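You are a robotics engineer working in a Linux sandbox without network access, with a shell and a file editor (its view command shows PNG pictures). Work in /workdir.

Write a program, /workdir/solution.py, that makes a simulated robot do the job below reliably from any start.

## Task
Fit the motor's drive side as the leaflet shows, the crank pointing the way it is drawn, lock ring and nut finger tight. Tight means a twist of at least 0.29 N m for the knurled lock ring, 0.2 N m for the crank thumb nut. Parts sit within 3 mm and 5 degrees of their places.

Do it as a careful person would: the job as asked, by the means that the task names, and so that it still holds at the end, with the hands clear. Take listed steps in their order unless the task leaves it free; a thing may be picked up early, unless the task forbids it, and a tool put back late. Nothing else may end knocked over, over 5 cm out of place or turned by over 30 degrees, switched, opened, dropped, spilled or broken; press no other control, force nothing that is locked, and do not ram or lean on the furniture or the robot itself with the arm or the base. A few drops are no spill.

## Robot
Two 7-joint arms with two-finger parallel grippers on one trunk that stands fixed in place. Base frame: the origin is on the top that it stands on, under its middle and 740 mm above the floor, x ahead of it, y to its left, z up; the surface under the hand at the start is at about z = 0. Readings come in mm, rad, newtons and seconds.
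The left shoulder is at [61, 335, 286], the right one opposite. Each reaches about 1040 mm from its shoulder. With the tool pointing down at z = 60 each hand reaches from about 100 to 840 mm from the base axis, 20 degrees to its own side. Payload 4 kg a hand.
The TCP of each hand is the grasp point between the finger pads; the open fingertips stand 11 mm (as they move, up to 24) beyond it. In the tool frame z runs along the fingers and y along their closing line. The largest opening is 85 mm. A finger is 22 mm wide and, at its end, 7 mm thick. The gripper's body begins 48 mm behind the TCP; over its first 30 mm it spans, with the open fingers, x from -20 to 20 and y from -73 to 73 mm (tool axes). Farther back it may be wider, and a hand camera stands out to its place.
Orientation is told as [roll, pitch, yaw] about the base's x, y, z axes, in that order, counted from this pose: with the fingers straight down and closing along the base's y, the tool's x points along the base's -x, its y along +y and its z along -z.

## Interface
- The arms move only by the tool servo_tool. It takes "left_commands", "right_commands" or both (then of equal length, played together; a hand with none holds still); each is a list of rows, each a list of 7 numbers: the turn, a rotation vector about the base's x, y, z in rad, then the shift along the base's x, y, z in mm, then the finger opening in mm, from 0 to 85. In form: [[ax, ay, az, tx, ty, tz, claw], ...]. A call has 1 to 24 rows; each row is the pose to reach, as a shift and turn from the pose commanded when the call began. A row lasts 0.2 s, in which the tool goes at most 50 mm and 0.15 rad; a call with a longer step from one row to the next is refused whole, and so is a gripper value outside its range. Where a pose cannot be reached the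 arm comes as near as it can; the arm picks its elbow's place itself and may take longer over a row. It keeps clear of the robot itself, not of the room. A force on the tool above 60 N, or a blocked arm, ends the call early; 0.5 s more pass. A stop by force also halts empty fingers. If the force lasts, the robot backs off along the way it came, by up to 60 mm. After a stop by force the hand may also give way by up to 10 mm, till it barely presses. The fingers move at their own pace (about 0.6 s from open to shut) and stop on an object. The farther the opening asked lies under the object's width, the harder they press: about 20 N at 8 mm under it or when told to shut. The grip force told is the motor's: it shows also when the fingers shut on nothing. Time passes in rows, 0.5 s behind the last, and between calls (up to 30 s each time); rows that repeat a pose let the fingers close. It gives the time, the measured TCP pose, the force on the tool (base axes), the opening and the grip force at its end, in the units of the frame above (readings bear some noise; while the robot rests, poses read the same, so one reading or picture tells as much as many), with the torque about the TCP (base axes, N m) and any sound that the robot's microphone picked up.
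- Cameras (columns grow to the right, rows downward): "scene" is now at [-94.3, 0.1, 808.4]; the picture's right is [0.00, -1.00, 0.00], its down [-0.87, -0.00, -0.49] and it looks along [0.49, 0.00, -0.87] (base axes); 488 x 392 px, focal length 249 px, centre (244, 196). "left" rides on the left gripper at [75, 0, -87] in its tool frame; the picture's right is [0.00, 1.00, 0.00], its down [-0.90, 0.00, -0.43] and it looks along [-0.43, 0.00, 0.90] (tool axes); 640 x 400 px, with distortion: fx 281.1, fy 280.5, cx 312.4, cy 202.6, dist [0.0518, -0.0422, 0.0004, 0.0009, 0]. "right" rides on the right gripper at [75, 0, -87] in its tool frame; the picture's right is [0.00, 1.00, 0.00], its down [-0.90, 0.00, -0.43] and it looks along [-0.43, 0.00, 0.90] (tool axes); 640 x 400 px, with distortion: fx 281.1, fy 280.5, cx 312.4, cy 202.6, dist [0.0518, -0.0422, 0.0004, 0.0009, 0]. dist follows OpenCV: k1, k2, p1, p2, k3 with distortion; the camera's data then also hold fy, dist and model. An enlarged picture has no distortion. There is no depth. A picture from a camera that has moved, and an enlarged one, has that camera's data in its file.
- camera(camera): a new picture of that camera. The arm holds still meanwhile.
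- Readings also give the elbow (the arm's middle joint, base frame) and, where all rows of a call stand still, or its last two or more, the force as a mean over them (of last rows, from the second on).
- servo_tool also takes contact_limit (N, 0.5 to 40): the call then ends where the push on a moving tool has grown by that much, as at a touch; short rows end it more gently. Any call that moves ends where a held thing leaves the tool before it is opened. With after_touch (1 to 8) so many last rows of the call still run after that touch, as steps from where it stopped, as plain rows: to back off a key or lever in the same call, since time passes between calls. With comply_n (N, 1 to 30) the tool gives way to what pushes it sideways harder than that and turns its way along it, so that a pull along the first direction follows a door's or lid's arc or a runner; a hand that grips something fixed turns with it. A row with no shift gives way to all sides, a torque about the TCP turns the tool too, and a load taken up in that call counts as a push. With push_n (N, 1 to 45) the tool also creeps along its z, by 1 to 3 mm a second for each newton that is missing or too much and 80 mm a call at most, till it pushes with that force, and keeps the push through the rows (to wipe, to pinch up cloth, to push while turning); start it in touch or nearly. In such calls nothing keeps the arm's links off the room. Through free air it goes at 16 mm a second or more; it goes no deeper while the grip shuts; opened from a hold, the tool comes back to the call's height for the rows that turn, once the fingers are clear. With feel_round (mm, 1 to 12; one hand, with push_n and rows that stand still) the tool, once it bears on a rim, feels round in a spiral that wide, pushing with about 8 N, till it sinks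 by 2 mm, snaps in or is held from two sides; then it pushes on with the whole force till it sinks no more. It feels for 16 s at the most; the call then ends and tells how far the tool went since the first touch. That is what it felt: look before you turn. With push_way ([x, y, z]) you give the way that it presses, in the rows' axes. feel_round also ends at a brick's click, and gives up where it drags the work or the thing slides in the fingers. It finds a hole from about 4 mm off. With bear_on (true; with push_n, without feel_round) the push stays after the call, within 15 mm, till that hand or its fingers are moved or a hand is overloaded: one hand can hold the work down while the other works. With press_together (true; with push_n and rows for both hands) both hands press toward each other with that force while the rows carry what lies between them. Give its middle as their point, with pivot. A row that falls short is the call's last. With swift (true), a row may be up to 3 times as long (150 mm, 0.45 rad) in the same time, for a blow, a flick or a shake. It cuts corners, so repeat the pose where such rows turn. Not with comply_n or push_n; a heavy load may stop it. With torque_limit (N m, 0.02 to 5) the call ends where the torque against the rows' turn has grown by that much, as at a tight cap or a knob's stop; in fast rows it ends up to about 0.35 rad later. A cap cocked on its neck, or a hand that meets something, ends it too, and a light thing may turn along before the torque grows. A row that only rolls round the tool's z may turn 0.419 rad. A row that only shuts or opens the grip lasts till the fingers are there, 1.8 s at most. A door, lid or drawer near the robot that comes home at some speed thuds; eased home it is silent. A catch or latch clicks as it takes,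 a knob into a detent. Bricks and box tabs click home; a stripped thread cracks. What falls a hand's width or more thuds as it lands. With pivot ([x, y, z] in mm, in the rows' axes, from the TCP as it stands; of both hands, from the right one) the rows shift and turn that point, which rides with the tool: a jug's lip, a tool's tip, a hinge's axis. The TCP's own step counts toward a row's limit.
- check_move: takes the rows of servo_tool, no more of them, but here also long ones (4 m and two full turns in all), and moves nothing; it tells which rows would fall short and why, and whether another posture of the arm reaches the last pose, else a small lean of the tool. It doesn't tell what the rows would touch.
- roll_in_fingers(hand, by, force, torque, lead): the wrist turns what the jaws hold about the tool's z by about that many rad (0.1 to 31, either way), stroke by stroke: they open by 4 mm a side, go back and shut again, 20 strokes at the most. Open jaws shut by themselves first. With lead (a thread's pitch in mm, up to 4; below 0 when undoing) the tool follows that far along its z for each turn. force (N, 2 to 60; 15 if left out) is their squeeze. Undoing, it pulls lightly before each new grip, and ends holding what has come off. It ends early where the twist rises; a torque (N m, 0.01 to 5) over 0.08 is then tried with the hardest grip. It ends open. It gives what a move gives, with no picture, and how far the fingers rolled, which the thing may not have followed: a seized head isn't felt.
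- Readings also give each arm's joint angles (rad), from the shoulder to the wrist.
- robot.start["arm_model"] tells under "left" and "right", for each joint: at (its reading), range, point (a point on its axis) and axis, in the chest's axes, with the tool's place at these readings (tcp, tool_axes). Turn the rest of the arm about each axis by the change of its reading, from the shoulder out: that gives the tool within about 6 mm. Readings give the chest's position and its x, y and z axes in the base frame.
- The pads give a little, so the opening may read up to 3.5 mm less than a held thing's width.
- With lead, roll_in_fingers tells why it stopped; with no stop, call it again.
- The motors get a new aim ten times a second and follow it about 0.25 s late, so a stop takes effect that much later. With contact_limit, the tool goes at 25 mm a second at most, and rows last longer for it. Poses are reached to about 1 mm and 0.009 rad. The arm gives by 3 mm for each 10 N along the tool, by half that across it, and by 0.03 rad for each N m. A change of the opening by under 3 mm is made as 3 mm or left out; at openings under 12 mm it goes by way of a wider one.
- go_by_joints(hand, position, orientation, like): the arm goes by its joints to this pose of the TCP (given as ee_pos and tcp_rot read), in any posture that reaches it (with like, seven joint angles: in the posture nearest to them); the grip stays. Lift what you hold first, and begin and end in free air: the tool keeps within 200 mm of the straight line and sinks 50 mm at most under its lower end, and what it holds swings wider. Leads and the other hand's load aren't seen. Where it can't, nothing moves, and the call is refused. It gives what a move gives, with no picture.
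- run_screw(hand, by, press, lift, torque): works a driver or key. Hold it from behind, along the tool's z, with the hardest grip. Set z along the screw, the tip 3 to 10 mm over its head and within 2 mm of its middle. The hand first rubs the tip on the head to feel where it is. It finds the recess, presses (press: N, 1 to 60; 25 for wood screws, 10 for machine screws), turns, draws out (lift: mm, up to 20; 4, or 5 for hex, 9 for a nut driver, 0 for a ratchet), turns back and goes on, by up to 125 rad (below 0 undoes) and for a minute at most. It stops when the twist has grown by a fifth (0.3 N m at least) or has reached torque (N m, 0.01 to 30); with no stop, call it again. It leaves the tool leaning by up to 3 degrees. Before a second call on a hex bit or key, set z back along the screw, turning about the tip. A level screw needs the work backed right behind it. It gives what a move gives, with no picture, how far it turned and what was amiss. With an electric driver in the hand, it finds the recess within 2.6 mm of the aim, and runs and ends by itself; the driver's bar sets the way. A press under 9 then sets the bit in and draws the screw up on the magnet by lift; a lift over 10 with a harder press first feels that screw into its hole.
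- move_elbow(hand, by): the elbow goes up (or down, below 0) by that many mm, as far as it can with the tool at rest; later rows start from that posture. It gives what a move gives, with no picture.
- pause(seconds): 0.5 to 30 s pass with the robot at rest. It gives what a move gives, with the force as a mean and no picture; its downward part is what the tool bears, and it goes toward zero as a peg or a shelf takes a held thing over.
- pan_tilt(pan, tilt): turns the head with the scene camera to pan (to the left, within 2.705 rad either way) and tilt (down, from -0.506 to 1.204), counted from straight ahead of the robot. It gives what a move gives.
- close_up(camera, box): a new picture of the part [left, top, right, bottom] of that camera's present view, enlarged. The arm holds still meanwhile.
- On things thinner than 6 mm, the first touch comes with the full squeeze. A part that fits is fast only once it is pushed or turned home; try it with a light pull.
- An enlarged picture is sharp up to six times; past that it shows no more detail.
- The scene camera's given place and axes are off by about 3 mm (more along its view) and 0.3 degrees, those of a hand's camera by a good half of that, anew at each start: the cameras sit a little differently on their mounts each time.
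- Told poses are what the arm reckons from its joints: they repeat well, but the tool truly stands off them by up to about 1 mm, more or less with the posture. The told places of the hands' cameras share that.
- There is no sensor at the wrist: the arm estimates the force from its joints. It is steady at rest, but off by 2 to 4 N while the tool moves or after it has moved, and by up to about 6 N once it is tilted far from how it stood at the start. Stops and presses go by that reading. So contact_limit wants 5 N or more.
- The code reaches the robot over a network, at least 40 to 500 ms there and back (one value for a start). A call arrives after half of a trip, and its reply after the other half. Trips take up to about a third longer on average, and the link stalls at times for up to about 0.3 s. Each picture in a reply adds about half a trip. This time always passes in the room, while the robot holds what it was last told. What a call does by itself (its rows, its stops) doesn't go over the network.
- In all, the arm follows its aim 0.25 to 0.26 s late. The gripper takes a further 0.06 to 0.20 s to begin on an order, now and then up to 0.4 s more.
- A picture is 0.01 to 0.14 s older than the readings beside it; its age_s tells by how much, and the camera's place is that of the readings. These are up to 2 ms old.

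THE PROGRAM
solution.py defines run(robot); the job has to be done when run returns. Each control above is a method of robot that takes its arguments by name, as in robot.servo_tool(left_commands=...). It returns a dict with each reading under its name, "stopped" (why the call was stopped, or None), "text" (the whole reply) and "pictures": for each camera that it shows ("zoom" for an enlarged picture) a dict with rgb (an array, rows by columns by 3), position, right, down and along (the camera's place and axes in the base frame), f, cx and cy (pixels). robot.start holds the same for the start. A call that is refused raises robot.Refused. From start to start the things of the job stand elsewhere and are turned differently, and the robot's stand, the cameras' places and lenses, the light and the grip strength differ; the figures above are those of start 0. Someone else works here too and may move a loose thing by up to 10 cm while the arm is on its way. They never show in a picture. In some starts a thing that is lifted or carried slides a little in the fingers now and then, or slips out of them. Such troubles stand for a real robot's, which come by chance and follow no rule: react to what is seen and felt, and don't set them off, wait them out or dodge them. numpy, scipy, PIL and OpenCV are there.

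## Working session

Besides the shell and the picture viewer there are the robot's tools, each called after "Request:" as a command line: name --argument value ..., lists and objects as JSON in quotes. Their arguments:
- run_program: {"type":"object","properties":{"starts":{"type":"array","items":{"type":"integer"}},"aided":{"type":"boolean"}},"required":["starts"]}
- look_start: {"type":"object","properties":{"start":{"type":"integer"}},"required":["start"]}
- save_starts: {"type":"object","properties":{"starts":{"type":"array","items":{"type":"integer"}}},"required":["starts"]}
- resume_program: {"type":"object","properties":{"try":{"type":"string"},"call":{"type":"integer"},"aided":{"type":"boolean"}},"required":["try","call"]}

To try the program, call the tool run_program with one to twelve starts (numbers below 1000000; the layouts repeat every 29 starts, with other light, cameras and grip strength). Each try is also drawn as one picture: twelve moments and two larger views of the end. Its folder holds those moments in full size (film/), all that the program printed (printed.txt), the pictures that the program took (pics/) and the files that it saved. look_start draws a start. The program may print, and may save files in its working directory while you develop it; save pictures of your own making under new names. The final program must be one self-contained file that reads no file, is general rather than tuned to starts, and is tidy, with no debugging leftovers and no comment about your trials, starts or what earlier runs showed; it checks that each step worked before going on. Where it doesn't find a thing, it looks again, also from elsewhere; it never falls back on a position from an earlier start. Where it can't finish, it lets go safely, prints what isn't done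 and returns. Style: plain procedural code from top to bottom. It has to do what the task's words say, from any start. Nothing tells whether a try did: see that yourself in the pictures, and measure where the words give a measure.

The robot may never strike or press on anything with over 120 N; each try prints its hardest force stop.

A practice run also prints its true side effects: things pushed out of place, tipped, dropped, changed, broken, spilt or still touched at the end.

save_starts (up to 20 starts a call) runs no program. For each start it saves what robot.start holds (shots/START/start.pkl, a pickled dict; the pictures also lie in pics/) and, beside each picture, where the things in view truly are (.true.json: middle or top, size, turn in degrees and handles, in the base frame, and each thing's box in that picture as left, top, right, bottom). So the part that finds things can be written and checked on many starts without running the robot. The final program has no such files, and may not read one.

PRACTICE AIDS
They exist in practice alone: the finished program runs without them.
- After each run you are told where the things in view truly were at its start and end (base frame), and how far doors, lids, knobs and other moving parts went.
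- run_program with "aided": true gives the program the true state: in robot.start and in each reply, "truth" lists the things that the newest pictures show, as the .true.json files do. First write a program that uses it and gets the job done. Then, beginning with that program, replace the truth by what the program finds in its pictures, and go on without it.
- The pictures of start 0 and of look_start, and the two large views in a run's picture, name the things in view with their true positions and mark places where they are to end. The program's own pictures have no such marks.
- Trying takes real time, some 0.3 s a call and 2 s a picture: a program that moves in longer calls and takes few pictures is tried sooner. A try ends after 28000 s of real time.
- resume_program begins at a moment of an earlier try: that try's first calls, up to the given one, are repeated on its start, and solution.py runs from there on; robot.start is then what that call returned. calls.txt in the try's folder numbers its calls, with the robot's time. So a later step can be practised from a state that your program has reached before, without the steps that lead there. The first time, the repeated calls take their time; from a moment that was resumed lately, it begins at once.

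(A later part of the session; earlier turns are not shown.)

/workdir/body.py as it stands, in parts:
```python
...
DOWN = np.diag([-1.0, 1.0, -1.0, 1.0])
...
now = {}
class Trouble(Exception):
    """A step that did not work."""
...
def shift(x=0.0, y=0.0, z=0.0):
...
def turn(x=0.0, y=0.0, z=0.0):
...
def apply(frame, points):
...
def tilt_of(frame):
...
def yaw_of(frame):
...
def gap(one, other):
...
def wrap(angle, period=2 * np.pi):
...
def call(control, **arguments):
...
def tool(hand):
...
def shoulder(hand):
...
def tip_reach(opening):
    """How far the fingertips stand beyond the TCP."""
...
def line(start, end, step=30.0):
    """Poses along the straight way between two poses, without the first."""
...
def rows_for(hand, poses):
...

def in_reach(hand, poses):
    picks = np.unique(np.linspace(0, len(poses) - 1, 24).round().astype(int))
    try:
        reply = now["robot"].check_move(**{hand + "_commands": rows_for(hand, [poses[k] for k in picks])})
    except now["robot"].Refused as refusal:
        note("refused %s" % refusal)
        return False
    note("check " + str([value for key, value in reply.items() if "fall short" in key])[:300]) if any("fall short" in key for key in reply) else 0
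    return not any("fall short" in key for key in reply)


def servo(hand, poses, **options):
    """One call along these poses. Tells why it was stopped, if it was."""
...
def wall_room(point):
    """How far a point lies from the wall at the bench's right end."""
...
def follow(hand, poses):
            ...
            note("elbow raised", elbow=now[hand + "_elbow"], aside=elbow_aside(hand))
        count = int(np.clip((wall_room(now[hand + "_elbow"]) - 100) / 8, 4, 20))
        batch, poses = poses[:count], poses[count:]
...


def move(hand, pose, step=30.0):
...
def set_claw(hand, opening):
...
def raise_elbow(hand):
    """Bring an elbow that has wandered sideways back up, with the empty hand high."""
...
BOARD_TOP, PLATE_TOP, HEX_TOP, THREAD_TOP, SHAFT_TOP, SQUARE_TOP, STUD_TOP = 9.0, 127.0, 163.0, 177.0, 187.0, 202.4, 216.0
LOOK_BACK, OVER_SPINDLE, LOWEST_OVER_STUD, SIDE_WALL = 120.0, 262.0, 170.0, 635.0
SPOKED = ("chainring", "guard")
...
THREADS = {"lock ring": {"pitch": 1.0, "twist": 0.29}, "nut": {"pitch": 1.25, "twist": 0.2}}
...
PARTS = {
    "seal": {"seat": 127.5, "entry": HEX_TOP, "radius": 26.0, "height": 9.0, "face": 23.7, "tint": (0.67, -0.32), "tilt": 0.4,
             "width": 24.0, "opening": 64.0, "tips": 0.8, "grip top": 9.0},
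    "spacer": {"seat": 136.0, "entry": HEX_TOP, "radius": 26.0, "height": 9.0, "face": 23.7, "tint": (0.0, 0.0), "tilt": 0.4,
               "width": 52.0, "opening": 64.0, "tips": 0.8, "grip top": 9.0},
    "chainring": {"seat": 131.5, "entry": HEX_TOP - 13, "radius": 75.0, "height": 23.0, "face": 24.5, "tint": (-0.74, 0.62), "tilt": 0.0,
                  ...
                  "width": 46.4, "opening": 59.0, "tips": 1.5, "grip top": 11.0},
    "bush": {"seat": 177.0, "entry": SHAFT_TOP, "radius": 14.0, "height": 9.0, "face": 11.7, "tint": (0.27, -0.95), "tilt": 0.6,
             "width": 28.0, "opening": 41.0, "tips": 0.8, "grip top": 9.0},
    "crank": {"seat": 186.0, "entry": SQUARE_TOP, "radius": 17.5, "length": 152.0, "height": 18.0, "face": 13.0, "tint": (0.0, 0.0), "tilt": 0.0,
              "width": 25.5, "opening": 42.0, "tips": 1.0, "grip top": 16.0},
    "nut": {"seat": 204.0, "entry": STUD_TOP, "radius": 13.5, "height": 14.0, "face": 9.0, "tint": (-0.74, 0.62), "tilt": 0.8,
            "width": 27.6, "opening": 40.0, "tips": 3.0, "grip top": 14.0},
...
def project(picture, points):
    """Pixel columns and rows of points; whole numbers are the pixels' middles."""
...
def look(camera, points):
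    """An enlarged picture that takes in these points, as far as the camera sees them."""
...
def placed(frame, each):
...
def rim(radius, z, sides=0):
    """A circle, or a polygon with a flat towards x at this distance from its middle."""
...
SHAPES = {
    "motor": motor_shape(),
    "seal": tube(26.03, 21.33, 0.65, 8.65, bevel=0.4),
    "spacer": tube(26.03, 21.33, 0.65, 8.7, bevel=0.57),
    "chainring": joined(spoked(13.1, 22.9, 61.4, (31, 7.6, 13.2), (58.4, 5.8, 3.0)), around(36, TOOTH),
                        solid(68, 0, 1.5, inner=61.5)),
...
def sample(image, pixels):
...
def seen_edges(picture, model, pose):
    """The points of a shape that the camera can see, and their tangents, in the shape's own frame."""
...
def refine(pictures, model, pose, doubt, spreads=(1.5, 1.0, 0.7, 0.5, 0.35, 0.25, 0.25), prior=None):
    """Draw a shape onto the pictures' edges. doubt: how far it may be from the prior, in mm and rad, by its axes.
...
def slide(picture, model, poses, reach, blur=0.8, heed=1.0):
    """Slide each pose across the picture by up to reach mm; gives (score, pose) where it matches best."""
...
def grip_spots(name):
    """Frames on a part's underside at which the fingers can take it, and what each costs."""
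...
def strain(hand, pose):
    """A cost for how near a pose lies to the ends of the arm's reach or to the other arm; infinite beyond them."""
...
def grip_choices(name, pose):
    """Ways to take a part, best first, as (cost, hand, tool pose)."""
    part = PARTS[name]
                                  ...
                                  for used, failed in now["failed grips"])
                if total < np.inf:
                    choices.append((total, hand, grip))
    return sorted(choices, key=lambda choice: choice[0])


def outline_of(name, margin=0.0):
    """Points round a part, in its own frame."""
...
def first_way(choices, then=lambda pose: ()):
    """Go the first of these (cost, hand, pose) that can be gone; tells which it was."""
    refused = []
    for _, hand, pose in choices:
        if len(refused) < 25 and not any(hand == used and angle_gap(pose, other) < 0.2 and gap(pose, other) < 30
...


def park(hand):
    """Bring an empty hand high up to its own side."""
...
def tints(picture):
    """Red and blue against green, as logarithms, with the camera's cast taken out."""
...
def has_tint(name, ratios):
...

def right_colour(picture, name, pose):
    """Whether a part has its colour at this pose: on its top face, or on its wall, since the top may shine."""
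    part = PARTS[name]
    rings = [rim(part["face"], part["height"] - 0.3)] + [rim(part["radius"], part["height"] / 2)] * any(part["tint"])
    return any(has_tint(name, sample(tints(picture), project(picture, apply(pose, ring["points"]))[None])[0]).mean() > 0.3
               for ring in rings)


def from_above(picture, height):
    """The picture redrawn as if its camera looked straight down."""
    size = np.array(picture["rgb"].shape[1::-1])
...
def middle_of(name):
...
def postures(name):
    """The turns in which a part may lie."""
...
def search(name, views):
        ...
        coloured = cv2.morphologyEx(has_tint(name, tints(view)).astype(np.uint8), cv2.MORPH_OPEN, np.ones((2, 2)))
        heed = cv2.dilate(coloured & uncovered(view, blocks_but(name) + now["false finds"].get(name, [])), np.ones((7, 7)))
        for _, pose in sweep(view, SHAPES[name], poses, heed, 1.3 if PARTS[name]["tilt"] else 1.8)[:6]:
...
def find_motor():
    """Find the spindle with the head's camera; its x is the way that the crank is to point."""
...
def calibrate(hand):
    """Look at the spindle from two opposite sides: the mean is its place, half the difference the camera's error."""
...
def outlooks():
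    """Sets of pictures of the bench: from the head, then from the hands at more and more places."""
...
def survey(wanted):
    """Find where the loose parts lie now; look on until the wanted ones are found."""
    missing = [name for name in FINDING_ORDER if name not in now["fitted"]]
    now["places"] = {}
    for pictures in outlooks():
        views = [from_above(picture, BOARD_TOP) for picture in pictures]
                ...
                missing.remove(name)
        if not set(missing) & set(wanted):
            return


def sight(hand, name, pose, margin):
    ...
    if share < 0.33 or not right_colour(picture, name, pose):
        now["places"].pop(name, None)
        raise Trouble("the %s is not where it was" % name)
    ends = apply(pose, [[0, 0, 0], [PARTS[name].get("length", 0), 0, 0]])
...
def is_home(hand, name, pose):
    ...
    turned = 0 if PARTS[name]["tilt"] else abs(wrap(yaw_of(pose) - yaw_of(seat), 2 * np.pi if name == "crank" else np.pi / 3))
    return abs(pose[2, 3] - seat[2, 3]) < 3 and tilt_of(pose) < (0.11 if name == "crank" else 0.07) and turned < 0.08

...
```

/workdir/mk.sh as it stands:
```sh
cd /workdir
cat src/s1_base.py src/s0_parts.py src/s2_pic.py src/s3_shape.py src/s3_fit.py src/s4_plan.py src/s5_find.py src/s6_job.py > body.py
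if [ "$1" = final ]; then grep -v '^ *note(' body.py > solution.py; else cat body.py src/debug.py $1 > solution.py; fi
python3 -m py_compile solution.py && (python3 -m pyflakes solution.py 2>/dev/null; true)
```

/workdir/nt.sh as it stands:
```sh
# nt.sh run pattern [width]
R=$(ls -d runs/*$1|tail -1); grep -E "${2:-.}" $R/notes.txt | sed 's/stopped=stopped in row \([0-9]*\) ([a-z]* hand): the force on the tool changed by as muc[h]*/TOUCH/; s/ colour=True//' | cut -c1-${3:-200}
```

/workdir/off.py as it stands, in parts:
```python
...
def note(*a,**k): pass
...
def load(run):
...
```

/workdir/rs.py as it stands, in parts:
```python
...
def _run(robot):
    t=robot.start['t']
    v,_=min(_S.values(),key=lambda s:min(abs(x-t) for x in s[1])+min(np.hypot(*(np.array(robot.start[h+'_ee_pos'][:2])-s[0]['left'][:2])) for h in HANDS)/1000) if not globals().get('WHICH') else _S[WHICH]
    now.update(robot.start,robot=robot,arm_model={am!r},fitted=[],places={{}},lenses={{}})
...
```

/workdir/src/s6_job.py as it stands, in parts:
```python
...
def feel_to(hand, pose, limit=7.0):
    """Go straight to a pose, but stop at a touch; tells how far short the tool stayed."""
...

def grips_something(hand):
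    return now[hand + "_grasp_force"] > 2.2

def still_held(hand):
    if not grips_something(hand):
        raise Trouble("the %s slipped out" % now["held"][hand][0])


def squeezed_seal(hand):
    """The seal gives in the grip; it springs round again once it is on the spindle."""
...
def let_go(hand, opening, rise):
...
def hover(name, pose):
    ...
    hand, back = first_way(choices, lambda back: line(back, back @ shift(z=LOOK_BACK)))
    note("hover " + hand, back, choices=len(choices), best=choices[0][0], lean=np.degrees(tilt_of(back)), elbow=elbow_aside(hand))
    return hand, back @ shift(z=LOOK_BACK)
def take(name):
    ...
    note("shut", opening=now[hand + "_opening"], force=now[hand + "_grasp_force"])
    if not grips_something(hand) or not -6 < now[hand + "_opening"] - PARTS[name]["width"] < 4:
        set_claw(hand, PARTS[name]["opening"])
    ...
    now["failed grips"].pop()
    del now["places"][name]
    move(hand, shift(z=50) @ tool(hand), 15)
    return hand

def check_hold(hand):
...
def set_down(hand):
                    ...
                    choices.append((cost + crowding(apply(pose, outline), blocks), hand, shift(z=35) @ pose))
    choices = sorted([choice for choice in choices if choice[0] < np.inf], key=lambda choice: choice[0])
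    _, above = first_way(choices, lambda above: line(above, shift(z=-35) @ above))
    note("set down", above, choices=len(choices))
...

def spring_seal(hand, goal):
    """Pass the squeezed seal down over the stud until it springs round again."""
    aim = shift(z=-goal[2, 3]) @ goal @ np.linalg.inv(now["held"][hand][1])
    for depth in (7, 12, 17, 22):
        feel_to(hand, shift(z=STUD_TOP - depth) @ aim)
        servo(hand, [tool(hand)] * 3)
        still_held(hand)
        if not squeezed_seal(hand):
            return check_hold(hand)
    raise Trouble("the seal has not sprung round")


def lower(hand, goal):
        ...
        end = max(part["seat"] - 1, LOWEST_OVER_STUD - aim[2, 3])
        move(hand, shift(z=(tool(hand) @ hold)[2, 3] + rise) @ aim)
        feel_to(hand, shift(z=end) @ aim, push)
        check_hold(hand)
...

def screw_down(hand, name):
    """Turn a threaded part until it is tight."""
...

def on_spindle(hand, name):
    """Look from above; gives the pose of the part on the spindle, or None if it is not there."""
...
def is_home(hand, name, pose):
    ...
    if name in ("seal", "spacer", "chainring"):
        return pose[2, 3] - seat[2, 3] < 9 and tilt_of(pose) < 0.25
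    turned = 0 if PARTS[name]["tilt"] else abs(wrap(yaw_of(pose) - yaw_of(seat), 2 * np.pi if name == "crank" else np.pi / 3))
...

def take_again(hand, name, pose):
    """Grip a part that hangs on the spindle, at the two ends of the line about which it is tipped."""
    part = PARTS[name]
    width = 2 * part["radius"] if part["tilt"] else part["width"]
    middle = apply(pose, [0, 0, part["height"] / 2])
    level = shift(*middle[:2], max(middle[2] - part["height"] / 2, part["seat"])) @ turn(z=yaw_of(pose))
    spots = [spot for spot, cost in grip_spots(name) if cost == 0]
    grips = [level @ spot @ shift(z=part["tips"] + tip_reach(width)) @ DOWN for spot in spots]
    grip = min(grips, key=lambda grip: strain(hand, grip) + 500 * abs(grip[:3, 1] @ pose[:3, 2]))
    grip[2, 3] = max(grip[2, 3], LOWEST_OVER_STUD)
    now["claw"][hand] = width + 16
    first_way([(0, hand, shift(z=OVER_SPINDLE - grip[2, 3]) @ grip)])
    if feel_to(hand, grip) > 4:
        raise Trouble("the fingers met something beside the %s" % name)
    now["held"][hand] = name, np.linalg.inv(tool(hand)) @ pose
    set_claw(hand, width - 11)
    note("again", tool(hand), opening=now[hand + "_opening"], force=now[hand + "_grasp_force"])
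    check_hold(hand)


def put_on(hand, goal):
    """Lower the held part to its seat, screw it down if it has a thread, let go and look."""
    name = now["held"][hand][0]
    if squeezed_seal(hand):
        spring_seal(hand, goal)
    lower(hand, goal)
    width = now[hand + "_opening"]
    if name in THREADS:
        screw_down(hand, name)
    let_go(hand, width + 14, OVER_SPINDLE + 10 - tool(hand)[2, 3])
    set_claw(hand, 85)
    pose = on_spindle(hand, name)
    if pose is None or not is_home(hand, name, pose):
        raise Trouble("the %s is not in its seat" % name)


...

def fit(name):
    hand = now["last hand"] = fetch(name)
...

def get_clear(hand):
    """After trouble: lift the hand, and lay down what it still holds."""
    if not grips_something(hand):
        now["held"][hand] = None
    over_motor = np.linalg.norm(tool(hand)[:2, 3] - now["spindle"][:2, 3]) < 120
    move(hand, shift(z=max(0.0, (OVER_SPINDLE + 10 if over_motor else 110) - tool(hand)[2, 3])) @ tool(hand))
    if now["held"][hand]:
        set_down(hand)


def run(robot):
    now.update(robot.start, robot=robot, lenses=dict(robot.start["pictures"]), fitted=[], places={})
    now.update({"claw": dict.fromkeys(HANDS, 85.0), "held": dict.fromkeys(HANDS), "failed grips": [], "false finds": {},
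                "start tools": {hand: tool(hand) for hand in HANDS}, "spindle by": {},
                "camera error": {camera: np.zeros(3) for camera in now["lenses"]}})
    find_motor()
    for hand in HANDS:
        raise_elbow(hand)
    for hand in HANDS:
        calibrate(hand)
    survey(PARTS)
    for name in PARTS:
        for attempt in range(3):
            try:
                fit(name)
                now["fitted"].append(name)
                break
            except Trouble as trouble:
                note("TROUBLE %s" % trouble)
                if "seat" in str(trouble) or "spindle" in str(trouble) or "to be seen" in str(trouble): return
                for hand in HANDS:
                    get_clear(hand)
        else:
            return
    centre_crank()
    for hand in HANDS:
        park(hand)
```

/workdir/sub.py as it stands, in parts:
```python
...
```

```bash
cd /workdir && cp -r src src_029 && python3 - <<'E'
from sub import *
import re
sub('s0_parts','"bush": {"seat": 177.0','"bush": {"seat": 177.5')
sub('s0_parts','"crank": {"seat": 186.0','"crank": {"seat": 186.8')
sub('s0_parts','"nut": {"seat": 204.0','"nut": {"seat": 205.0')
func('s1_base','in_reach','''
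def in_reach(hand, poses):
    picks = np.unique(np.linspace(0, len(poses) - 1, 24).round().astype(int))
    try:
        reply = now["robot"].check_move(**{hand + "_commands": rows_for(hand, [poses[k] for k in picks])})
    except now["robot"].Refused:
        return False
    note("check " + str([value for key, value in reply.items() if "fall short" in key])[:200]) if any("fall short" in key for key in reply) else 0
    return not any("fall short" in key for key in reply)
''')
sub('s1_base','''        count = int(np.clip((wall_room(now[hand + "_elbow"]) - 100) / 8, 4, 20))''',
'''        count = int(np.clip((wall_room(now[hand + "_elbow"]) - 100) / (30 if wall_room(shoulder(hand)) < 260 else 8), 4, 20))''')
sub('s4_plan','''    """Go the first of these (cost, hand, pose) that can be gone; tells which it was."""
    refused = []
    for _, hand, pose in choices:''','''    """Go to the cheapest of these (cost, hand, pose) that a way leads to; tells which it was."""
    refused = []
    for _, hand, pose in sorted((choice for choice in choices if choice[0] < np.inf), key=lambda choice: choice[0]):''')
sub('s4_plan','''                if total < np.inf:
                    choices.append((total, hand, grip))
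    return sorted(choices, key=lambda choice: choice[0])''','''                choices.append((total, hand, grip))
    return choices''')
sub('s4_plan','"""Ways to take a part, best first, as (cost, hand, tool pose)."""','"""Ways to take a part, as (cost, hand, tool pose)."""')
sub('s6_job','''choices=len(choices), best=choices[0][0], ''','''best=min(c[0] for c in choices), ''')
sub('s6_job','''    choices = sorted([choice for choice in choices if choice[0] < np.inf], key=lambda choice: choice[0])
''','',0)
func('s6_job','grips_something','''
def grips(hand, name):
    return now[hand + "_grasp_force"] > 2.2 and now[hand + "_opening"] > PARTS[name]["width"] - 5
''')
func('s6_job','still_held','''
def still_held(hand):
    name = now["held"][hand][0]
    if not grips(hand, name):
        raise Trouble("the %s slipped out" % name)
''')
sub('s6_job','''    if not grips_something(hand) or not -6 < now[hand + "_opening"] - PARTS[name]["width"] < 4:''','''    if not grips(hand, name) or now[hand + "_opening"] > PARTS[name]["width"] + 4:''')
func('s6_job','spring_seal','''
def spring_seal(hand, goal):
    """Ease the squeeze and pass the seal down over the stud bit by bit, so that it springs round slowly."""
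    aim = shift(z=-goal[2, 3]) @ goal @ np.linalg.inv(now["held"][hand][1])
    set_claw(hand, PARTS["seal"]["width"] - 2)
    for depth in np.arange(1, 24, 2):
        feel_to(hand, shift(z=STUD_TOP - depth) @ aim)
        still_held(hand)
        if now[hand + "_opening"] > 50:
            return check_hold(hand)
    raise Trouble("the seal has not sprung round")
''')
func('s6_job','screw_down','''
def roll(hand, name, by, twist):
    """Turn a threaded part in the fingers; tells how far they rolled and whether the wrist felt this twist."""
    reply = call("roll_in_fingers", hand=hand, by=float(by), force=20, torque=twist, lead=THREADS[name]["pitch"])
    note("roll", tool(hand), ask=twist, rolled=reply["fingers rolled"], stopped=reply["stopped"])
    now["held"][hand], now["claw"][hand] = None, PARTS[name]["opening"]
    return reply["fingers rolled"], "rose to the torque" in (reply["stopped"] or "")


def screw_down(hand, name):
    """Run a threaded part down and tighten it well beyond what is asked, or else as far as the fingers can."""
    grip, hold = tool(hand), now["held"][hand][1]
    twist, per_mm = THREADS[name]["twist"], 2 * np.pi / THREADS[name]["pitch"]
    travel = max((grip @ hold)[2, 3] - PARTS[name]["seat"], 0) * per_mm
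    total, stops = 0.0, 0
    for _ in range(14):
        rolled, felt = roll(hand, name, np.clip(travel - total + 4, 5, 31), twist + 0.2 * (total < travel + 14))
        total, stops = total + rolled, (stops + 1) * felt
        if stops == 2:
            return
        place = shift(*now["spindle by"][hand][:2, 3], grip[2, 3] - min(total, travel) / per_mm)
        feel_to(hand, place @ turn(z=yaw_of(tool(hand) @ DOWN)) @ DOWN)
    raise Trouble("the %s does not get tight" % name)
''')
func('s6_job','on_spindle','''
def look_on_spindle(name):
    """Bring an open hand over the spindle; gives the hand and its picture of where a part would be."""
    now["claw"] = dict.fromkeys(HANDS, 85.0)
    views = [(hand, now["spindle by"][hand] @ shift(z=OVER_SPINDLE + 10) @ spot @ DOWN)
             for hand in HANDS for spot, cost in grip_spots(name) if cost == 0]
    hand, _ = first_way([(strain(hand, pose) + gap(pose, tool(hand)) / 10, hand, pose) for hand, pose in views])
    set_claw(hand, 85)
    spindle = now["spindle by"][hand]
    picture = look(hand, np.vstack([apply(spindle @ shift(z=z), outline_of(name, 6)) for z in (PARTS[name]["seat"], STUD_TOP - 10)]))
    picture["screens"] = placed(spindle, SHAPES["motor"])["solids"]
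    return hand, picture


def pose_on_spindle(hand, name, picture):
    """The pose of a part on the spindle, or None if it is not there."""
    spindle, part = now["spindle by"][hand], PARTS[name]
    turns = postures(name)
    if name == "crank":
        turns = [turn(z=yaw) @ turn(y=droop) for yaw in np.radians(np.arange(-9, 10, 3)) for droop in (0, 0.07, 0.15, 0.25, 0.45, 0.62)]
    elif part["tilt"]:
        turns = [np.eye(4)] + [turn(tilt * np.cos(way), tilt * np.sin(way)) for way in np.arange(12) * np.pi / 6 for tilt in (0.2, 0.4, 0.62)]
    poses = [spindle @ shift(z=z + middle_of(name)[2]) @ each @ shift(z=-middle_of(name)[2])
             for z in np.arange(part["seat"], STUD_TOP + 3, 5) for each in turns
             if tilt_of(each) < (0.65 if z > part["entry"] - 12 else 0.22)]
    doubt = [2, 2, 3, 0.08, 0.08, 0.001 if part["tilt"] else 0.03]
    fits = [refine([picture], SHAPES[name], pose, doubt) for _, pose in slide(picture, SHAPES[name], poses, 5)[:12]]
    home = refine([picture], SHAPES[name], seat_of(hand, name), [0.5, 0.5, 2, 0.01, 0.06 if name == "crank" else 0.01, doubt[5]])
    fits = [fit for fit in [(home[0], 1.25 * home[1])] + fits if right_colour(picture, name, fit[0])]
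    pose, share = max(fits, key=lambda fit: fit[1], default=(None, 0.0))
    note("on spindle " + name, pose, share, name=name, home=home[1])
    return pose if share > 0.33 else None
''')
sub('s6_job','''        return pose[2, 3] - seat[2, 3] < 9 and tilt_of(pose) < 0.25''','''        return pose[2, 3] - seat[2, 3] < 12''')
func('s6_job','take_again','''
def take_again(hand, name, pose):
    """Grip a part that hangs on the spindle at the ends of the line about which it is tipped, and set it level.

    Gives its pose then, turned to suit the spindle.
    """
    part, spindle = PARTS[name], now["spindle by"][hand]
    width = 2 * part["radius"] if name == "seal" else part["width"]
    choices = []
    for spot in [spot for spot, cost in grip_spots(name) if cost == 0]:
        grip = pose @ spot @ shift(z=part["tips"] + tip_reach(width)) @ DOWN
        grip[2, 3] = max(grip[2, 3], LOWEST_OVER_STUD)
        choices.append((strain(hand, grip) + 500 * abs(grip[2, 1]), hand, shift(z=80) @ grip))
    now["claw"][hand] = width + 16
    _, above = first_way(choices, lambda above: line(above, shift(z=-80) @ above))
    if feel_to(hand, shift(z=-80) @ above) > 4:
        raise Trouble("the fingers met something beside the %s" % name)
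    now["held"][hand] = name, np.linalg.inv(tool(hand)) @ pose
    set_claw(hand, width - 11)
    note("again", tool(hand), opening=now[hand + "_opening"], force=now[hand + "_grasp_force"])
    if abs(now[hand + "_opening"] - width) > 5:
        now["held"][hand] = None
        raise Trouble("the fingers did not get the %s" % name)
    check_hold(hand)
    hold = now["held"][hand][1]
    pose = tool(hand) @ hold
    period = 2 * np.pi if name == "crank" else np.pi / 3 if name in SPOKED else 0.01
    screwed_on = name in THREADS and tilt_of(pose) < 0.1
    goal = (shift(*spindle[:2, 3], pose[2, 3] if screwed_on else max(pose[2, 3], part["entry"] + 3))
            @ turn(z=yaw_of(pose) - wrap(yaw_of(pose) - yaw_of(spindle), period)))
    if not screwed_on:
        servo(hand, [step @ np.linalg.inv(hold) for step in line(pose, goal, 2.0) + [goal]][-24:], contact_limit=15)
        check_hold(hand)
    return goal
''')
func('s6_job','put_on','''
def put_on(hand, goal):
    """Lower the held part to its seat, screw it down if it has a thread, and let go."""
    name = now["held"][hand][0]
    if squeezed_seal(hand):
        spring_seal(hand, goal)
    lower(hand, goal)
    width = now[hand + "_opening"]
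    if name in THREADS:
        screw_down(hand, name)
    let_go(hand, width + 14, OVER_SPINDLE + 10 - tool(hand)[2, 3])
''')
sub('s6_job','''        move(hand, shift(z=(tool(hand) @ hold)[2, 3] + rise) @ aim)
''','''        if rise:
            move(hand, shift(z=(tool(hand) @ hold)[2, 3] + rise) @ aim)
''')
s=open('src/s6_job.py').read()
s=s[:s.index('def fit(name):')]+'''def get_clear(hand):
    """After trouble: lift the hand, and lay down what it still holds."""
    if now["held"][hand] and not grips(hand, now["held"][hand][0]):
        now["held"][hand] = None
    if not now["held"][hand] and now[hand + "_grasp_force"] > 2.2:
        set_claw(hand, min(now[hand + "_opening"] + 14, 85))
    over_motor = np.linalg.norm(tool(hand)[:2, 3] - now["spindle"][:2, 3]) < 120
    above = shift(z=max(0.0, (OVER_SPINDLE + 10 if over_motor else 110) - tool(hand)[2, 3])) @ tool(hand)
    if gap(above, tool(hand)) > 1 and feel_to(hand, above, 20) > 10:
        let_go(hand, min(now[hand + "_opening"] + 14, 85), above[2, 3] - tool(hand)[2, 3])
    if now["held"][hand]:
        set_down(hand)


def fit(name):
    """Put a part in its seat. After any trouble, look where it has got to and go on from there."""
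    hand, pose = None, None
    for _ in range(8):
        worked = False
        try:
            for each in HANDS:
                get_clear(each)
            if pose is not None:
                goal = take_again(hand, name, pose)
            else:
                hand = fetch(name)
                goal = present(hand)
                check_hold(hand)
            put_on(hand, goal)
            worked = True
        except Trouble as trouble:
            note("TROUBLE %s" % trouble)
            print("Trying again:", trouble)
        try:
            pose = None
            for each in HANDS:
                get_clear(each)
            if name not in now["places"]:
                hand, picture = look_on_spindle(name)
                pose = pose_on_spindle(hand, name, picture)
        except Trouble as trouble:
            note("TROUBLE %s" % trouble)
            print("Trying again:", trouble)
        if pose is not None and is_home(hand, name, pose) and (worked or name not in THREADS):
            return
    raise Trouble("the %s is not in its seat" % name)


def crank_turn():
    """How far the crank under the nut is turned from the way it should point; gives the hand that looked, too."""
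    hand, picture = look_on_spindle("crank")
    picture["screens"] += placed(seat_of(hand, "nut"), SHAPES["nut"])["solids"]
    fits = [refine([picture], SHAPES["crank"], seat_of(hand, "crank") @ turn(z=yaw), [0.3, 0.3, 1, 0.005, 0.005, 0.02])
            for yaw in np.radians(np.arange(-5, 5.1, 0.7))]
    pose, share = max(fits, key=lambda fit: fit[1])
    note("crank turn", pose, share, name="crank")
    if share < 0.3:
        raise Trouble("the crank is not to be seen under the nut")
    return hand, wrap(yaw_of(pose) - yaw_of(seat_of(hand, "crank")))


def reach_down(hand, grips, opening):
    """Bring the open fingers down to one of these poses on the motor."""
    now["claw"][hand] = opening
    _, above = first_way([(strain(hand, grip), hand, shift(z=45) @ grip) for grip in grips])
    if feel_to(hand, shift(z=-45) @ above) > 4:
        raise Trouble("the fingers met something on the motor")


def centre_crank():
    """The nut drags the crank to the end of its play: push it back to the middle, and try the nut's twist again."""
    for count in range(4):
        hand, turned = crank_turn()
        if abs(turned) < (0.024 if count else 0.014):
            return
        if count == 3:
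            raise Trouble("the crank stays %.1f degrees off" % np.degrees(turned))
        middle = seat_of(hand, "crank") @ turn(z=-np.sign(turned) * 0.008 * (count + 1))
        reach_down(hand, [middle @ shift(110, 0, 3 + tip_reach(24)) @ turn(z=yaw) @ DOWN for yaw in (0, np.pi)], 50.0)
        set_claw(hand, 12)
        let_go(hand, 50, 55)
        nut = PARTS["nut"]
        reach_down(hand, [seat_of(hand, "nut") @ spot @ shift(z=nut["tips"] + tip_reach(nut["width"])) @ DOWN
                          for spot, _ in grip_spots("nut")], nut["opening"])
        now["held"][hand] = held = "nut", np.linalg.inv(tool(hand)) @ seat_of(hand, "nut")
        if not roll(hand, "nut", 3, THREADS["nut"]["twist"])[1]:
            now["held"][hand] = held
            screw_down(hand, "nut")
        note("nut", seat_of(hand, "nut"), name="nut")
        let_go(hand, nut["opening"], 45)


def run(robot):
    now.update(robot.start, robot=robot, lenses=dict(robot.start["pictures"]), fitted=[], places={})
    now.update({"claw": dict.fromkeys(HANDS, 85.0), "held": dict.fromkeys(HANDS), "failed grips": [],
                "start tools": {hand: tool(hand) for hand in HANDS}, "spindle by": {},
                "camera error": {camera: np.zeros(3) for camera in now["lenses"]}})
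    find_motor()
    for hand in HANDS:
        raise_elbow(hand)
    for hand in HANDS:
        calibrate(hand)
    survey(PARTS)
    for name in PARTS:
        fit(name)
        now["fitted"].append(name)
    centre_crank()
    for hand in HANDS:
        park(hand)
'''
open('src/s6_job.py','w').write(s)
sub('s5_find',' + now["false finds"].get(name, [])','')
sub('s5_find','''    now["places"] = {}
    for pictures in outlooks():''','''    known, now["places"] = now["places"], {}
    for pictures in outlooks():''')
sub('s5_find','''        if not set(missing) & set(wanted):
            return
''','''        if not set(missing) & set(wanted):
            break
    now["places"].update({name: known[name] for name in missing if name in known})
''')
sub('s5_find','''        now["places"].pop(name, None)
        raise Trouble''','''        del now["places"][name]
        survey([name])
        raise Trouble''')
E
sh mk.sh; cat off.py | head -40
```

```text
import sys,time,pickle,json,os,glob
def note(*a,**k): pass
exec(open('body.py').read())
from dv import sets,sheet
TRUE={'seal':'dust seal','spacer':'chainring spacer','chainring':'dished chainring','guard':'chain guard','lock ring':'knurled lock ring','bush':'spindle bush','crank':'short crank','nut':'crank thumb nut'}
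def true_pose(o,name): return shift(*o['centre'])@turn(z=np.radians(o['yaw']))@shift(-74 if name=='crank' else 0,0,-PARTS[name]['height']/2)
def true_spindle(d): c=d['truth']['cradled motor']['centre']; return shift(c[0],c[1]-30,0)@turn(z=-np.pi/2)
def overlay(pic,model,pose,col=(0,255,0),im=None):
    im=pic['rgb'].copy() if im is None else im
    e=seen_edges(pic,model,pose)
    if len(e[0]):
        _,px,n=drawn(pic,e,pose); off,sure=nearest_edges(pic,px,n,np.hypot(.25*pixels_per_mm(pic,pose[:3,3]),.7))
        for p,s in zip(px,sure): cv2.circle(im,tuple(int(round(v*16)) for v in p),20,col if s>.4 else (255,0,255),-1,cv2.LINE_AA,4)
    return im
def load(run):
    run=run if '/' in run else sorted(glob.glob('runs/*'+run))[-1]
    L=pickle.load(open(run+'/log.pkl','rb'))
    for e in L: e['pic']['rgb']=cv2.imdecode(e['pic']['rgb'],-1)
    return L
def fp(v): return "[%.1f %.1f %.1f] tilt(%.1f %.1f) yaw %.1f" % (*v[:3, 3], *np.degrees(swing_to(v[:3, 2] * np.sign(v[2, 2]))[:2]), np.degrees(yaw_of(v if v[2, 2] > 0 else v @ DOWN)))
```

```bash
cd /workdir && python3 - <<'E'
from sub import *
sub('s6_job','''        if rise:
            move(hand, shift(z=(tool(hand) @ hold)[2, 3] + rise) @ aim)
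''','''        move(hand, shift(z=(tool(hand) @ hold)[2, 3] + rise) @ aim)
''')
E
sh mk.sh; cat > n6.py <<'E'
exec(open('off.py').read())
from multiprocessing import Pool
names=list(PARTS)
def job(r):
    global note
    out=[]
    for e in load(r):
        for text,vals,named,name in e['notes']:
            if text.startswith('on spindle') and vals[0] is not None and name not in e['fitted']:
                now['spindle by']={e['cam']:e['spindle']}
                res=[]
                for n in names[names.index(name):][:2]:
                    got=[]
                    note=lambda *a,**k: got.append((a,k))
                    pic=dict(e['pic']); pic['screens']=placed(e['spindle'],SHAPES['motor'])['solids']
                    t=time.process_time(); pose_on_spindle(e['cam'],n,pic); a,k=got[-1]
                    res.append('%s %.2f/%.2f z%s'%(n[:5],a[2],k['home'],'-' if a[1] is None else '%.0f'%a[1][2,3]))
                out.append(' > '.join(res))
    return r+' | '+' | '.join(out)
cv2.setNumThreads(1)
with Pool(6) as p:
    for l in p.map(job,sys.argv[1:]): print(l)
E
nproc; time python3 n6.py 029_start0 029_start33 029_start39 029_start12 029_start13 027_start36
```

```text
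2
029_start0 | seal 0.87/0.70 z129 > space 0.64/0.47 z131 | space 0.80/0.64 z137 > chain 0.00/0.19 z- | chain 0.77/0.61 z132 > guard 0.00/0.26 z- | guard 0.64/0.52 z143 > lock  0.00/0.21 z- | lock  0.75/0.60 z166 > bush 0.00/0.24 z- | bush 0.88/0.70 z176 > crank 0.28/0.20 z185 | crank 0.61/0.44 z188 > nut 0.00/0.47 z- | nut 0.67/0.53 z206
029_start33 | seal 0.86/0.69 z129 > space 0.81/0.65 z130 | space 0.78/0.63 z137 > chain 0.00/0.15 z- | chain 0.82/0.66 z132 > guard 0.00/0.19 z- | guard 0.76/0.61 z143 > lock  0.00/0.22 z- | lock  0.62/0.49 z165 > bush 0.00/0.19 z- | bush 0.93/0.75 z175 > crank 0.32/0.26 z186 | crank 0.59/0.44 z186 > nut 0.00/0.43 z- | nut 0.75/0.60 z203
029_start39 | seal 0.87/0.70 z129 > space 0.82/0.65 z130 | space 0.86/0.68 z137 > chain 0.00/0.18 z- | chain 0.80/0.64 z132 > guard 0.00/0.29 z- | guard 0.66/0.53 z143 > lock  0.00/0.22 z- | lock  0.74/0.59 z166 > bush 0.00/0.23 z- | bush 0.83/0.67 z178 > crank 0.26/0.21 z193 | crank 0.58/0.31 z187 > nut 0.00/0.22 z- | nut 0.65/0.52 z206
029_start12 | seal 0.90/0.72 z129 > space 0.86/0.69 z130 | space 0.84/0.67 z137 > chain 0.00/0.22 z- | chain 0.89/0.71 z132 > guard 0.00/0.30 z- | guard 0.67/0.53 z142 > lock  0.00/0.22 z- | lock  0.86/0.69 z167 > bush 0.00/0.26 z- | bush 0.90/0.72 z177 > crank 0.35/0.28 z187 | crank 0.62/0.46 z187 > nut 0.00/0.46 z- | nut 0.83/0.66 z205
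029_start13 | seal 0.70/0.39 z129 > space 0.63/0.24 z130 | space 0.80/0.64 z136 > chain 0.00/0.18 z- | chain 0.77/0.62 z131 > guard 0.00/0.14 z- | guard 0.72/0.57 z143 > lock  0.00/0.22 z- | lock  0.68/0.54 z166 > bush 0.00/0.36 z-
027_start36 | seal 0.83/0.66 z129 > space 0.77/0.62 z131 | space 0.79/0.63 z138 > chain 0.00/0.24 z- | chain 0.71/0.57 z130 > guard 0.00/0.18 z- | guard 0.63/0.50 z143 > lock  0.00/0.21 z- | lock  0.58/0.46 z166 > bush 0.00/0.27 z- | bush 0.77/0.62 z176 > crank 0.28/0.22 z189 | crank 0.51/0.39 z188 > nut 0.00/0.38 z- | nut 0.60/0.48 z206
real	0m58.386s
user	1m52.504s
sys	0m1.238s
```

```bash
cd /workdir && python3 - <<'E'
from sub import *
func('s5_find','right_colour','''
def right_colour(picture, name, pose):
    """Whether a part has its colour at this pose: on its top face, or on its wall, since the top may shine."""
    part = PARTS[name]
    for ring in [rim(part["face"], part["height"] - 0.3)] + [rim(part["radius"], part["height"] / 2)] * any(part["tint"]):
        points = apply(pose, seen_edges(picture, ring, pose)[0])
        if len(points) > 8 and has_tint(name, sample(tints(picture), project(picture, points)[None])[0]).mean() > 0.35:
            return True
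    return False
''')
sub('s6_job','''    fits = [fit for fit in [(home[0], 1.25 * home[1])] + fits if right_colour(picture, name, fit[0])]''',
'''    fits = [fit for fit in [(home[0], 1.25 * home[1])] + fits if fit[0][2, 3] > part["seat"] - 4 and right_colour(picture, name, fit[0])]''')
sub('s6_job','return pose if share > 0.33 else None','return pose if share > 0.42 else None')
E
sh mk.sh; python3 n6.py 029_start0 029_start33 029_start39 029_start12 029_start13 027_start36 | cut -c1-330
```

```text
029_start0 | seal 0.87/0.70 z129 > space 0.00/0.47 z- | space 0.80/0.64 z137 > chain 0.00/0.19 z- | chain 0.77/0.61 z132 > guard 0.00/0.26 z- | guard 0.64/0.52 z143 > lock  0.00/0.21 z- | lock  0.75/0.60 z166 > bush 0.00/0.24 z- | bush 0.88/0.70 z176 > crank 0.27/0.20 z187 | crank 0.61/0.44 z188 > nut 0.00/0.47 z- | nut 0.67/0.5
029_start33 | seal 0.86/0.69 z129 > space 0.00/0.65 z- | space 0.78/0.63 z137 > chain 0.00/0.15 z- | chain 0.82/0.66 z132 > guard 0.00/0.19 z- | guard 0.76/0.61 z143 > lock  0.00/0.22 z- | lock  0.62/0.49 z165 > bush 0.00/0.19 z- | bush 0.93/0.75 z175 > crank 0.32/0.26 z186 | crank 0.59/0.44 z186 > nut 0.00/0.43 z- | nut 0.75/0.
029_start39 | seal 0.87/0.70 z129 > space 0.00/0.65 z- | space 0.86/0.68 z137 > chain 0.00/0.18 z- | chain 0.80/0.64 z132 > guard 0.00/0.29 z- | guard 0.66/0.53 z143 > lock  0.00/0.22 z- | lock  0.74/0.59 z166 > bush 0.00/0.23 z- | bush 0.83/0.67 z178 > crank 0.26/0.21 z193 | crank 0.58/0.31 z187 > nut 0.00/0.22 z- | nut 0.65/0.
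029_start12 | seal 0.90/0.72 z129 > space 0.00/0.69 z- | space 0.84/0.67 z137 > chain 0.00/0.22 z- | chain 0.89/0.71 z132 > guard 0.00/0.30 z- | guard 0.67/0.53 z142 > lock  0.00/0.22 z- | lock  0.86/0.69 z167 > bush 0.00/0.26 z- | bush 0.90/0.72 z177 > crank 0.35/0.28 z187 | crank 0.62/0.46 z187 > nut 0.00/0.46 z- | nut 0.83/0.
029_start13 | seal 0.70/0.39 z129 > space 0.00/0.24 z- | space 0.80/0.64 z136 > chain 0.00/0.18 z- | chain 0.77/0.62 z131 > guard 0.00/0.14 z- | guard 0.72/0.57 z143 > lock  0.00/0.22 z- | lock  0.68/0.54 z166 > bush 0.00/0.36 z-
027_start36 | seal 0.83/0.66 z129 > space 0.00/0.62 z- | space 0.79/0.63 z138 > chain 0.00/0.24 z- | chain 0.71/0.57 z130 > guard 0.00/0.18 z- | guard 0.63/0.50 z143 > lock  0.00/0.21 z- | lock  0.58/0.46 z166 > bush 0.00/0.27 z- | bush 0.77/0.62 z176 > crank 0.28/0.22 z189 | crank 0.51/0.39 z188 > nut 0.00/0.38 z- | nut 0.60/0.
```

```bash
cd /workdir && python3 - <<'E'
from sub import *
sub('s6_job','part["seat"] - 4 and','part["seat"] - 5 and')
sub('s6_job','return abs(pose[2, 3] - seat[2, 3]) < 3 and','return pose[2, 3] - seat[2, 3] < 3 and')
E
cat > t5.py <<'E'
def test(hand):
    name='seal'
    get_clear(hand)
    for _ in range(3):
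        hand,picture=look_on_spindle(name); pose=pose_on_spindle(hand,name,picture)
        if is_home(hand,name,pose): break
        try: put_on(hand,take_again(hand,name,pose))
        except Trouble as t: note('TROUBLE %s'%t); get_clear(hand)
E
python3 rs.py t5.py 029_start9 029_start16 029_start34; tail -2 runs/030_start9/calls.txt runs/031_start16/calls.txt
```

```text
tail: option used in invalid context -- 2
```

Request:
resume_program --try "runs/030_start9" --call 68 --aided true

```text
start 9: the program ran to its end; ended at 108 s after 10 calls; force stops 0; side effects: none; picture: runs/037_start9/film.png
truly, at the start (base frame, mm): dust seal middle [177.0, 342.0, 14.0], turned 2.0 degrees; chainring spacer middle [118.0, -22.0, 9.0], turned 113.0 degrees; dished chainring middle [315.0, 325.0, 21.0], turned -78.0 degrees; chain guard middle [343.0, -177.0, 20.0], turned 79.0 degrees; spindle bush middle [185.0, -172.0, 14.0], turned -74.0 degrees; short crank middle [175.0, 127.0, 18.0], turned -94.0 degrees; knurled lock ring middle [188.0, -109.0, 15.0], turned 76.0 degrees; crank thumb nut middle [94.0, -114.0, 7.0], turned -158.0 degrees; cradled motor middle [305.0, 94.0, 113.0], turned -90.0 degrees; motor leaflet middle [528.0, 354.0, 133.0], turned -89.0 degrees; drive kit board middle [275.0, 90.0, 5.0], turned -90.0 degrees
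truly, at the end (base frame, mm): dust seal middle [311.0, 66.0, 169.0], turned -115.0 degrees; chainring spacer middle [118.0, -22.0, 9.0], turned 113.0 degrees; dished chainring middle [315.0, 325.0, 21.0], turned -78.0 degrees; chain guard middle [315.0, -164.0, 20.0], turned 79.0 degrees; spindle bush middle [185.0, -172.0, 14.0], turned -74.0 degrees; short crank middle [175.0, 127.0, 18.0], turned -95.0 degrees; knurled lock ring middle [188.0, -109.0, 15.0], turned 76.0 degrees; crank thumb nut middle [94.0, -114.0, 7.0], turned -158.0 degrees; cradled motor middle [305.0, 94.0, 113.0], turned -90.0 degrees; drive kit board middle [275.0, 90.0, 5.0], turned -90.0 degrees; motor leaflet middle [528.0, 354.0, 133.0], turned -89.0 degrees
CRASH  "solution.py", line 1189, in is_home
    return pose[2, 3] - seat[2, 3] < 12
           ~~~~^^^^^^
TypeError: 'NoneType' object is not subscriptable

END fitted 0 t 108 real 36 cpu 2
```

Request:
resume_program --try "runs/031_start16" --call 65 --aided true

```text
start 16: the program ran to its end; ended at 104 s after 10 calls; force stops 0; side effects: none; picture: runs/038_start16/film.png
truly, at the start (base frame, mm): dust seal middle [149.0, 266.0, 5.0], turned -56.0 degrees; chainring spacer middle [148.0, -169.0, 5.0], turned -172.0 degrees; dished chainring middle [415.0, 125.0, 21.0], turned -78.0 degrees; chain guard middle [476.0, -425.0, 19.0], turned -28.0 degrees; spindle bush middle [266.0, -446.0, 14.0], turned 39.0 degrees; short crank middle [292.0, -10.0, 18.0], turned 89.0 degrees; knurled lock ring middle [249.0, -319.0, 15.0], turned -152.0 degrees; crank thumb nut middle [224.0, -53.0, 7.0], turned 21.0 degrees; motor leaflet middle [624.0, 170.0, 133.0], turned -90.0 degrees; cradled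 motor middle [405.0, -105.0, 113.0], turned -90.0 degrees; drive kit board middle [375.0, -110.0, 5.0], turned -90.0 degrees
truly, at the end (base frame, mm): dust seal middle [405.0, -136.0, 158.0], turned 42.0 degrees; chainring spacer middle [148.0, -169.0, 5.0], turned -172.0 degrees; dished chainring middle [415.0, 125.0, 21.0], turned -78.0 degrees; chain guard middle [476.0, -425.0, 19.0], turned -28.0 degrees; spindle bush middle [266.0, -446.0, 14.0], turned 39.0 degrees; short crank middle [292.0, -10.0, 18.0], turned 89.0 degrees; knurled lock ring middle [249.0, -319.0, 15.0], turned -152.0 degrees; crank thumb nut middle [224.0, -53.0, 7.0], turned 21.0 degrees; cradled motor middle [405.0, -105.0, 113.0], turned -90.0 degrees; drive kit board middle [375.0, -110.0, 5.0], turned -90.0 degrees; motor leaflet middle [624.0, 170.0, 133.0], turned -90.0 degrees
CRASH  "solution.py", line 1189, in is_home
    return pose[2, 3] - seat[2, 3] < 12
           ~~~~^^^^^^
TypeError: 'NoneType' object is not subscriptable

END fitted 0 t 104 real 35 cpu 2
```

```bash
cd /workdir; for r in $(ls runs | tail -2); do echo $r; sh nt.sh $r . 230 | sed 's/kept=.*| true/| true/'; done
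```

```text
037_start9
108 #0 on spindle seal None 0.00 home=0.03 
Traceback (most recent call last):
  File "solution.py", line 1392, in run
    try: _run(robot)
         ~~~~^^^^^^^
  File "solution.py", line 1409, in _run
    test(min(HANDS,key=lambda h:np.linalg.norm(tool(h)[:2,3]-now['spindle'][:2,3])))
    ~~~~^^^^^^^^^^^^^^^^^^^^^^^^^^^^^^^^^^^^^^^^^^^^^^^^^^^^^^^^^^^^^^^^^^^^^^^^^^^^
  File "solution.py", line 1415, in test
    if is_home(hand,name,pose): break
       ~~~~~~~^^^^^^^^^^^^^^^^
  File "solution.py", line 1189, in is_home
    return pose[2, 3] - seat[2, 3] < 12
           ~~~~^^^^^^
TypeError: 'NoneType' object is not subscriptable
038_start16
100 #-1 feel_to short=0.42 stopped= force=[0.2, 0.7, -3.5] 
104 #0 on spindle seal None 0.00 home=0.08 
Traceback (most recent call last):
  File "solution.py", line 1392, in run
    try: _run(robot)
         ~~~~^^^^^^^
  File "solution.py", line 1409, in _run
    test(min(HANDS,key=lambda h:np.linalg.norm(tool(h)[:2,3]-now['spindle'][:2,3])))
    ~~~~^^^^^^^^^^^^^^^^^^^^^^^^^^^^^^^^^^^^^^^^^^^^^^^^^^^^^^^^^^^^^^^^^^^^^^^^^^^^
  File "solution.py", line 1415, in test
    if is_home(hand,name,pose): break
       ~~~~~~~^^^^^^^^^^^^^^^^
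  File "solution.py", line 1189, in is_home
    return pose[2, 3] - seat[2, 3] < 12
           ~~~~^^^^^^
TypeError: 'NoneType' object is not subscriptable
```

```bash
cd /workdir && python3 sh.py 2 600 037_start9:0 038_start16:0; tail -n 12 runs/037_start9/calls.txt | tr '\n' ';'
```

```text
67 102.4 s servo_tool;68 102.5 s close_up;69 102.6 s camera;70 102.7 s camera;71 102.9 s camera;72 104.3 s servo_tool;73 104.4 s check_move;74 105.8 s servo_tool;75 105.8 s check_move;76 107.6 s servo_tool;77 108.4 s servo_tool;78 108.4 s close_up;
```

View /workdir/pics/a.png

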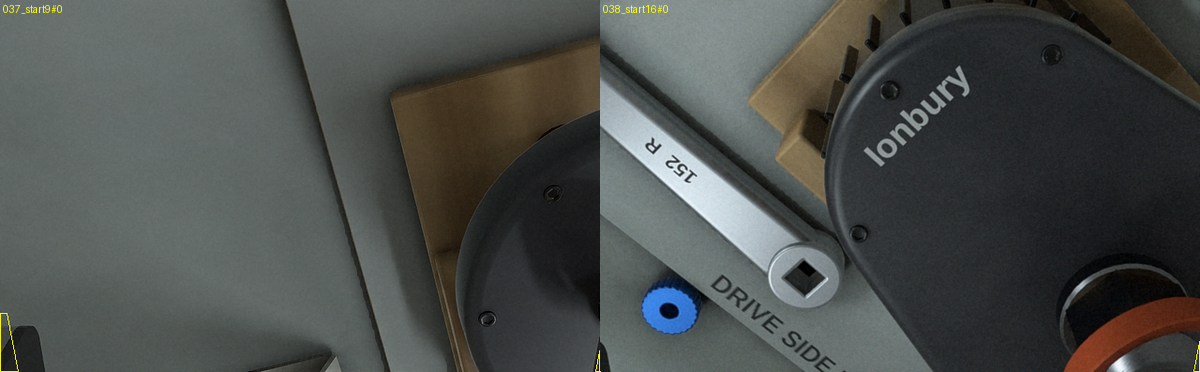

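```bash
cd /workdir && sed -i 's|for h in HANDS)/1000)|for h in HANDS)/5)|' rs.py && python3 rs.py t5.py 029_start9 029_start16 029_start34
```

```text
(no output)
```

Request:
resume_program --try "runs/030_start9" --call 68 --aided true

```text
start 9: the program ran to its end; ended at 110 s after 9 calls; force stops 0; side effects: none; picture: runs/039_start9/film.png
truly, at the start (base frame, mm): dust seal middle [177.0, 342.0, 14.0], turned 2.0 degrees; chainring spacer middle [118.0, -22.0, 9.0], turned 113.0 degrees; dished chainring middle [315.0, 325.0, 21.0], turned -78.0 degrees; chain guard middle [343.0, -177.0, 20.0], turned 79.0 degrees; spindle bush middle [185.0, -172.0, 14.0], turned -74.0 degrees; short crank middle [175.0, 127.0, 18.0], turned -94.0 degrees; knurled lock ring middle [188.0, -109.0, 15.0], turned 76.0 degrees; crank thumb nut middle [94.0, -114.0, 7.0], turned -158.0 degrees; cradled motor middle [305.0, 94.0, 113.0], turned -90.0 degrees; motor leaflet middle [528.0, 354.0, 133.0], turned -89.0 degrees; drive kit board middle [275.0, 90.0, 5.0], turned -90.0 degrees
truly, at the end (base frame, mm): dust seal middle [311.0, 66.0, 169.0], turned -117.0 degrees; chainring spacer middle [118.0, -22.0, 9.0], turned 113.0 degrees; dished chainring middle [315.0, 325.0, 21.0], turned -78.0 degrees; chain guard middle [315.0, -164.0, 20.0], turned 79.0 degrees; spindle bush middle [185.0, -172.0, 14.0], turned -74.0 degrees; short crank middle [175.0, 127.0, 18.0], turned -95.0 degrees; knurled lock ring middle [188.0, -109.0, 15.0], turned 76.0 degrees; crank thumb nut middle [94.0, -114.0, 7.0], turned -158.0 degrees; cradled motor middle [305.0, 94.0, 113.0], turned -90.0 degrees; drive kit board middle [275.0, 90.0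, 5.0], turned -90.0 degrees; motor leaflet middle [528.0, 354.0, 133.0], turned -89.0 degrees
CRASH  "solution.py", line 1189, in is_home
    return pose[2, 3] - seat[2, 3] < 12
           ~~~~^^^^^^
TypeError: 'NoneType' object is not subscriptable

END fitted 0 t 110 real 14 cpu 2
```

Request:
resume_program --try "runs/031_start16" --call 65 --aided true

```text
start 16: the program ran to its end; ended at 130 s after 80 calls; force stops 0; side effects: none; picture: runs/040_start16/film.png
truly, at the start (base frame, mm): dust seal middle [149.0, 266.0, 5.0], turned -56.0 degrees; chainring spacer middle [148.0, -169.0, 5.0], turned -172.0 degrees; dished chainring middle [415.0, 125.0, 21.0], turned -78.0 degrees; chain guard middle [476.0, -425.0, 19.0], turned -28.0 degrees; spindle bush middle [266.0, -446.0, 14.0], turned 39.0 degrees; short crank middle [292.0, -10.0, 18.0], turned 89.0 degrees; knurled lock ring middle [249.0, -319.0, 15.0], turned -152.0 degrees; crank thumb nut middle [224.0, -53.0, 7.0], turned 21.0 degrees; motor leaflet middle [624.0, 170.0, 133.0], turned -90.0 degrees; cradled motor middle [405.0, -105.0, 113.0], turned -90.0 degrees; drive kit board middle [375.0, -110.0, 5.0], turned -90.0 degrees
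truly, at the end (base frame, mm): dust seal middle [405.0, -135.0, 132.0], turned 46.0 degrees; chainring spacer middle [148.0, -169.0, 5.0], turned -172.0 degrees; dished chainring middle [415.0, 125.0, 21.0], turned -78.0 degrees; chain guard middle [476.0, -425.0, 19.0], turned -28.0 degrees; spindle bush middle [266.0, -446.0, 14.0], turned 39.0 degrees; short crank middle [292.0, -10.0, 18.0], turned 89.0 degrees; knurled lock ring middle [249.0, -319.0, 15.0], turned -152.0 degrees; crank thumb nut middle [224.0, -53.0, 7.0], turned 21.0 degrees; cradled motor middle [405.0, -105.0, 113.0], turned -90.0 degrees; drive kit board middle [375.0, -110.0, 5.0], turned -90.0 degrees; motor leaflet middle [624.0, 170.0, 133.0], turned -90.0 degrees
END fitted 0 t 130 real 99 cpu 4
```

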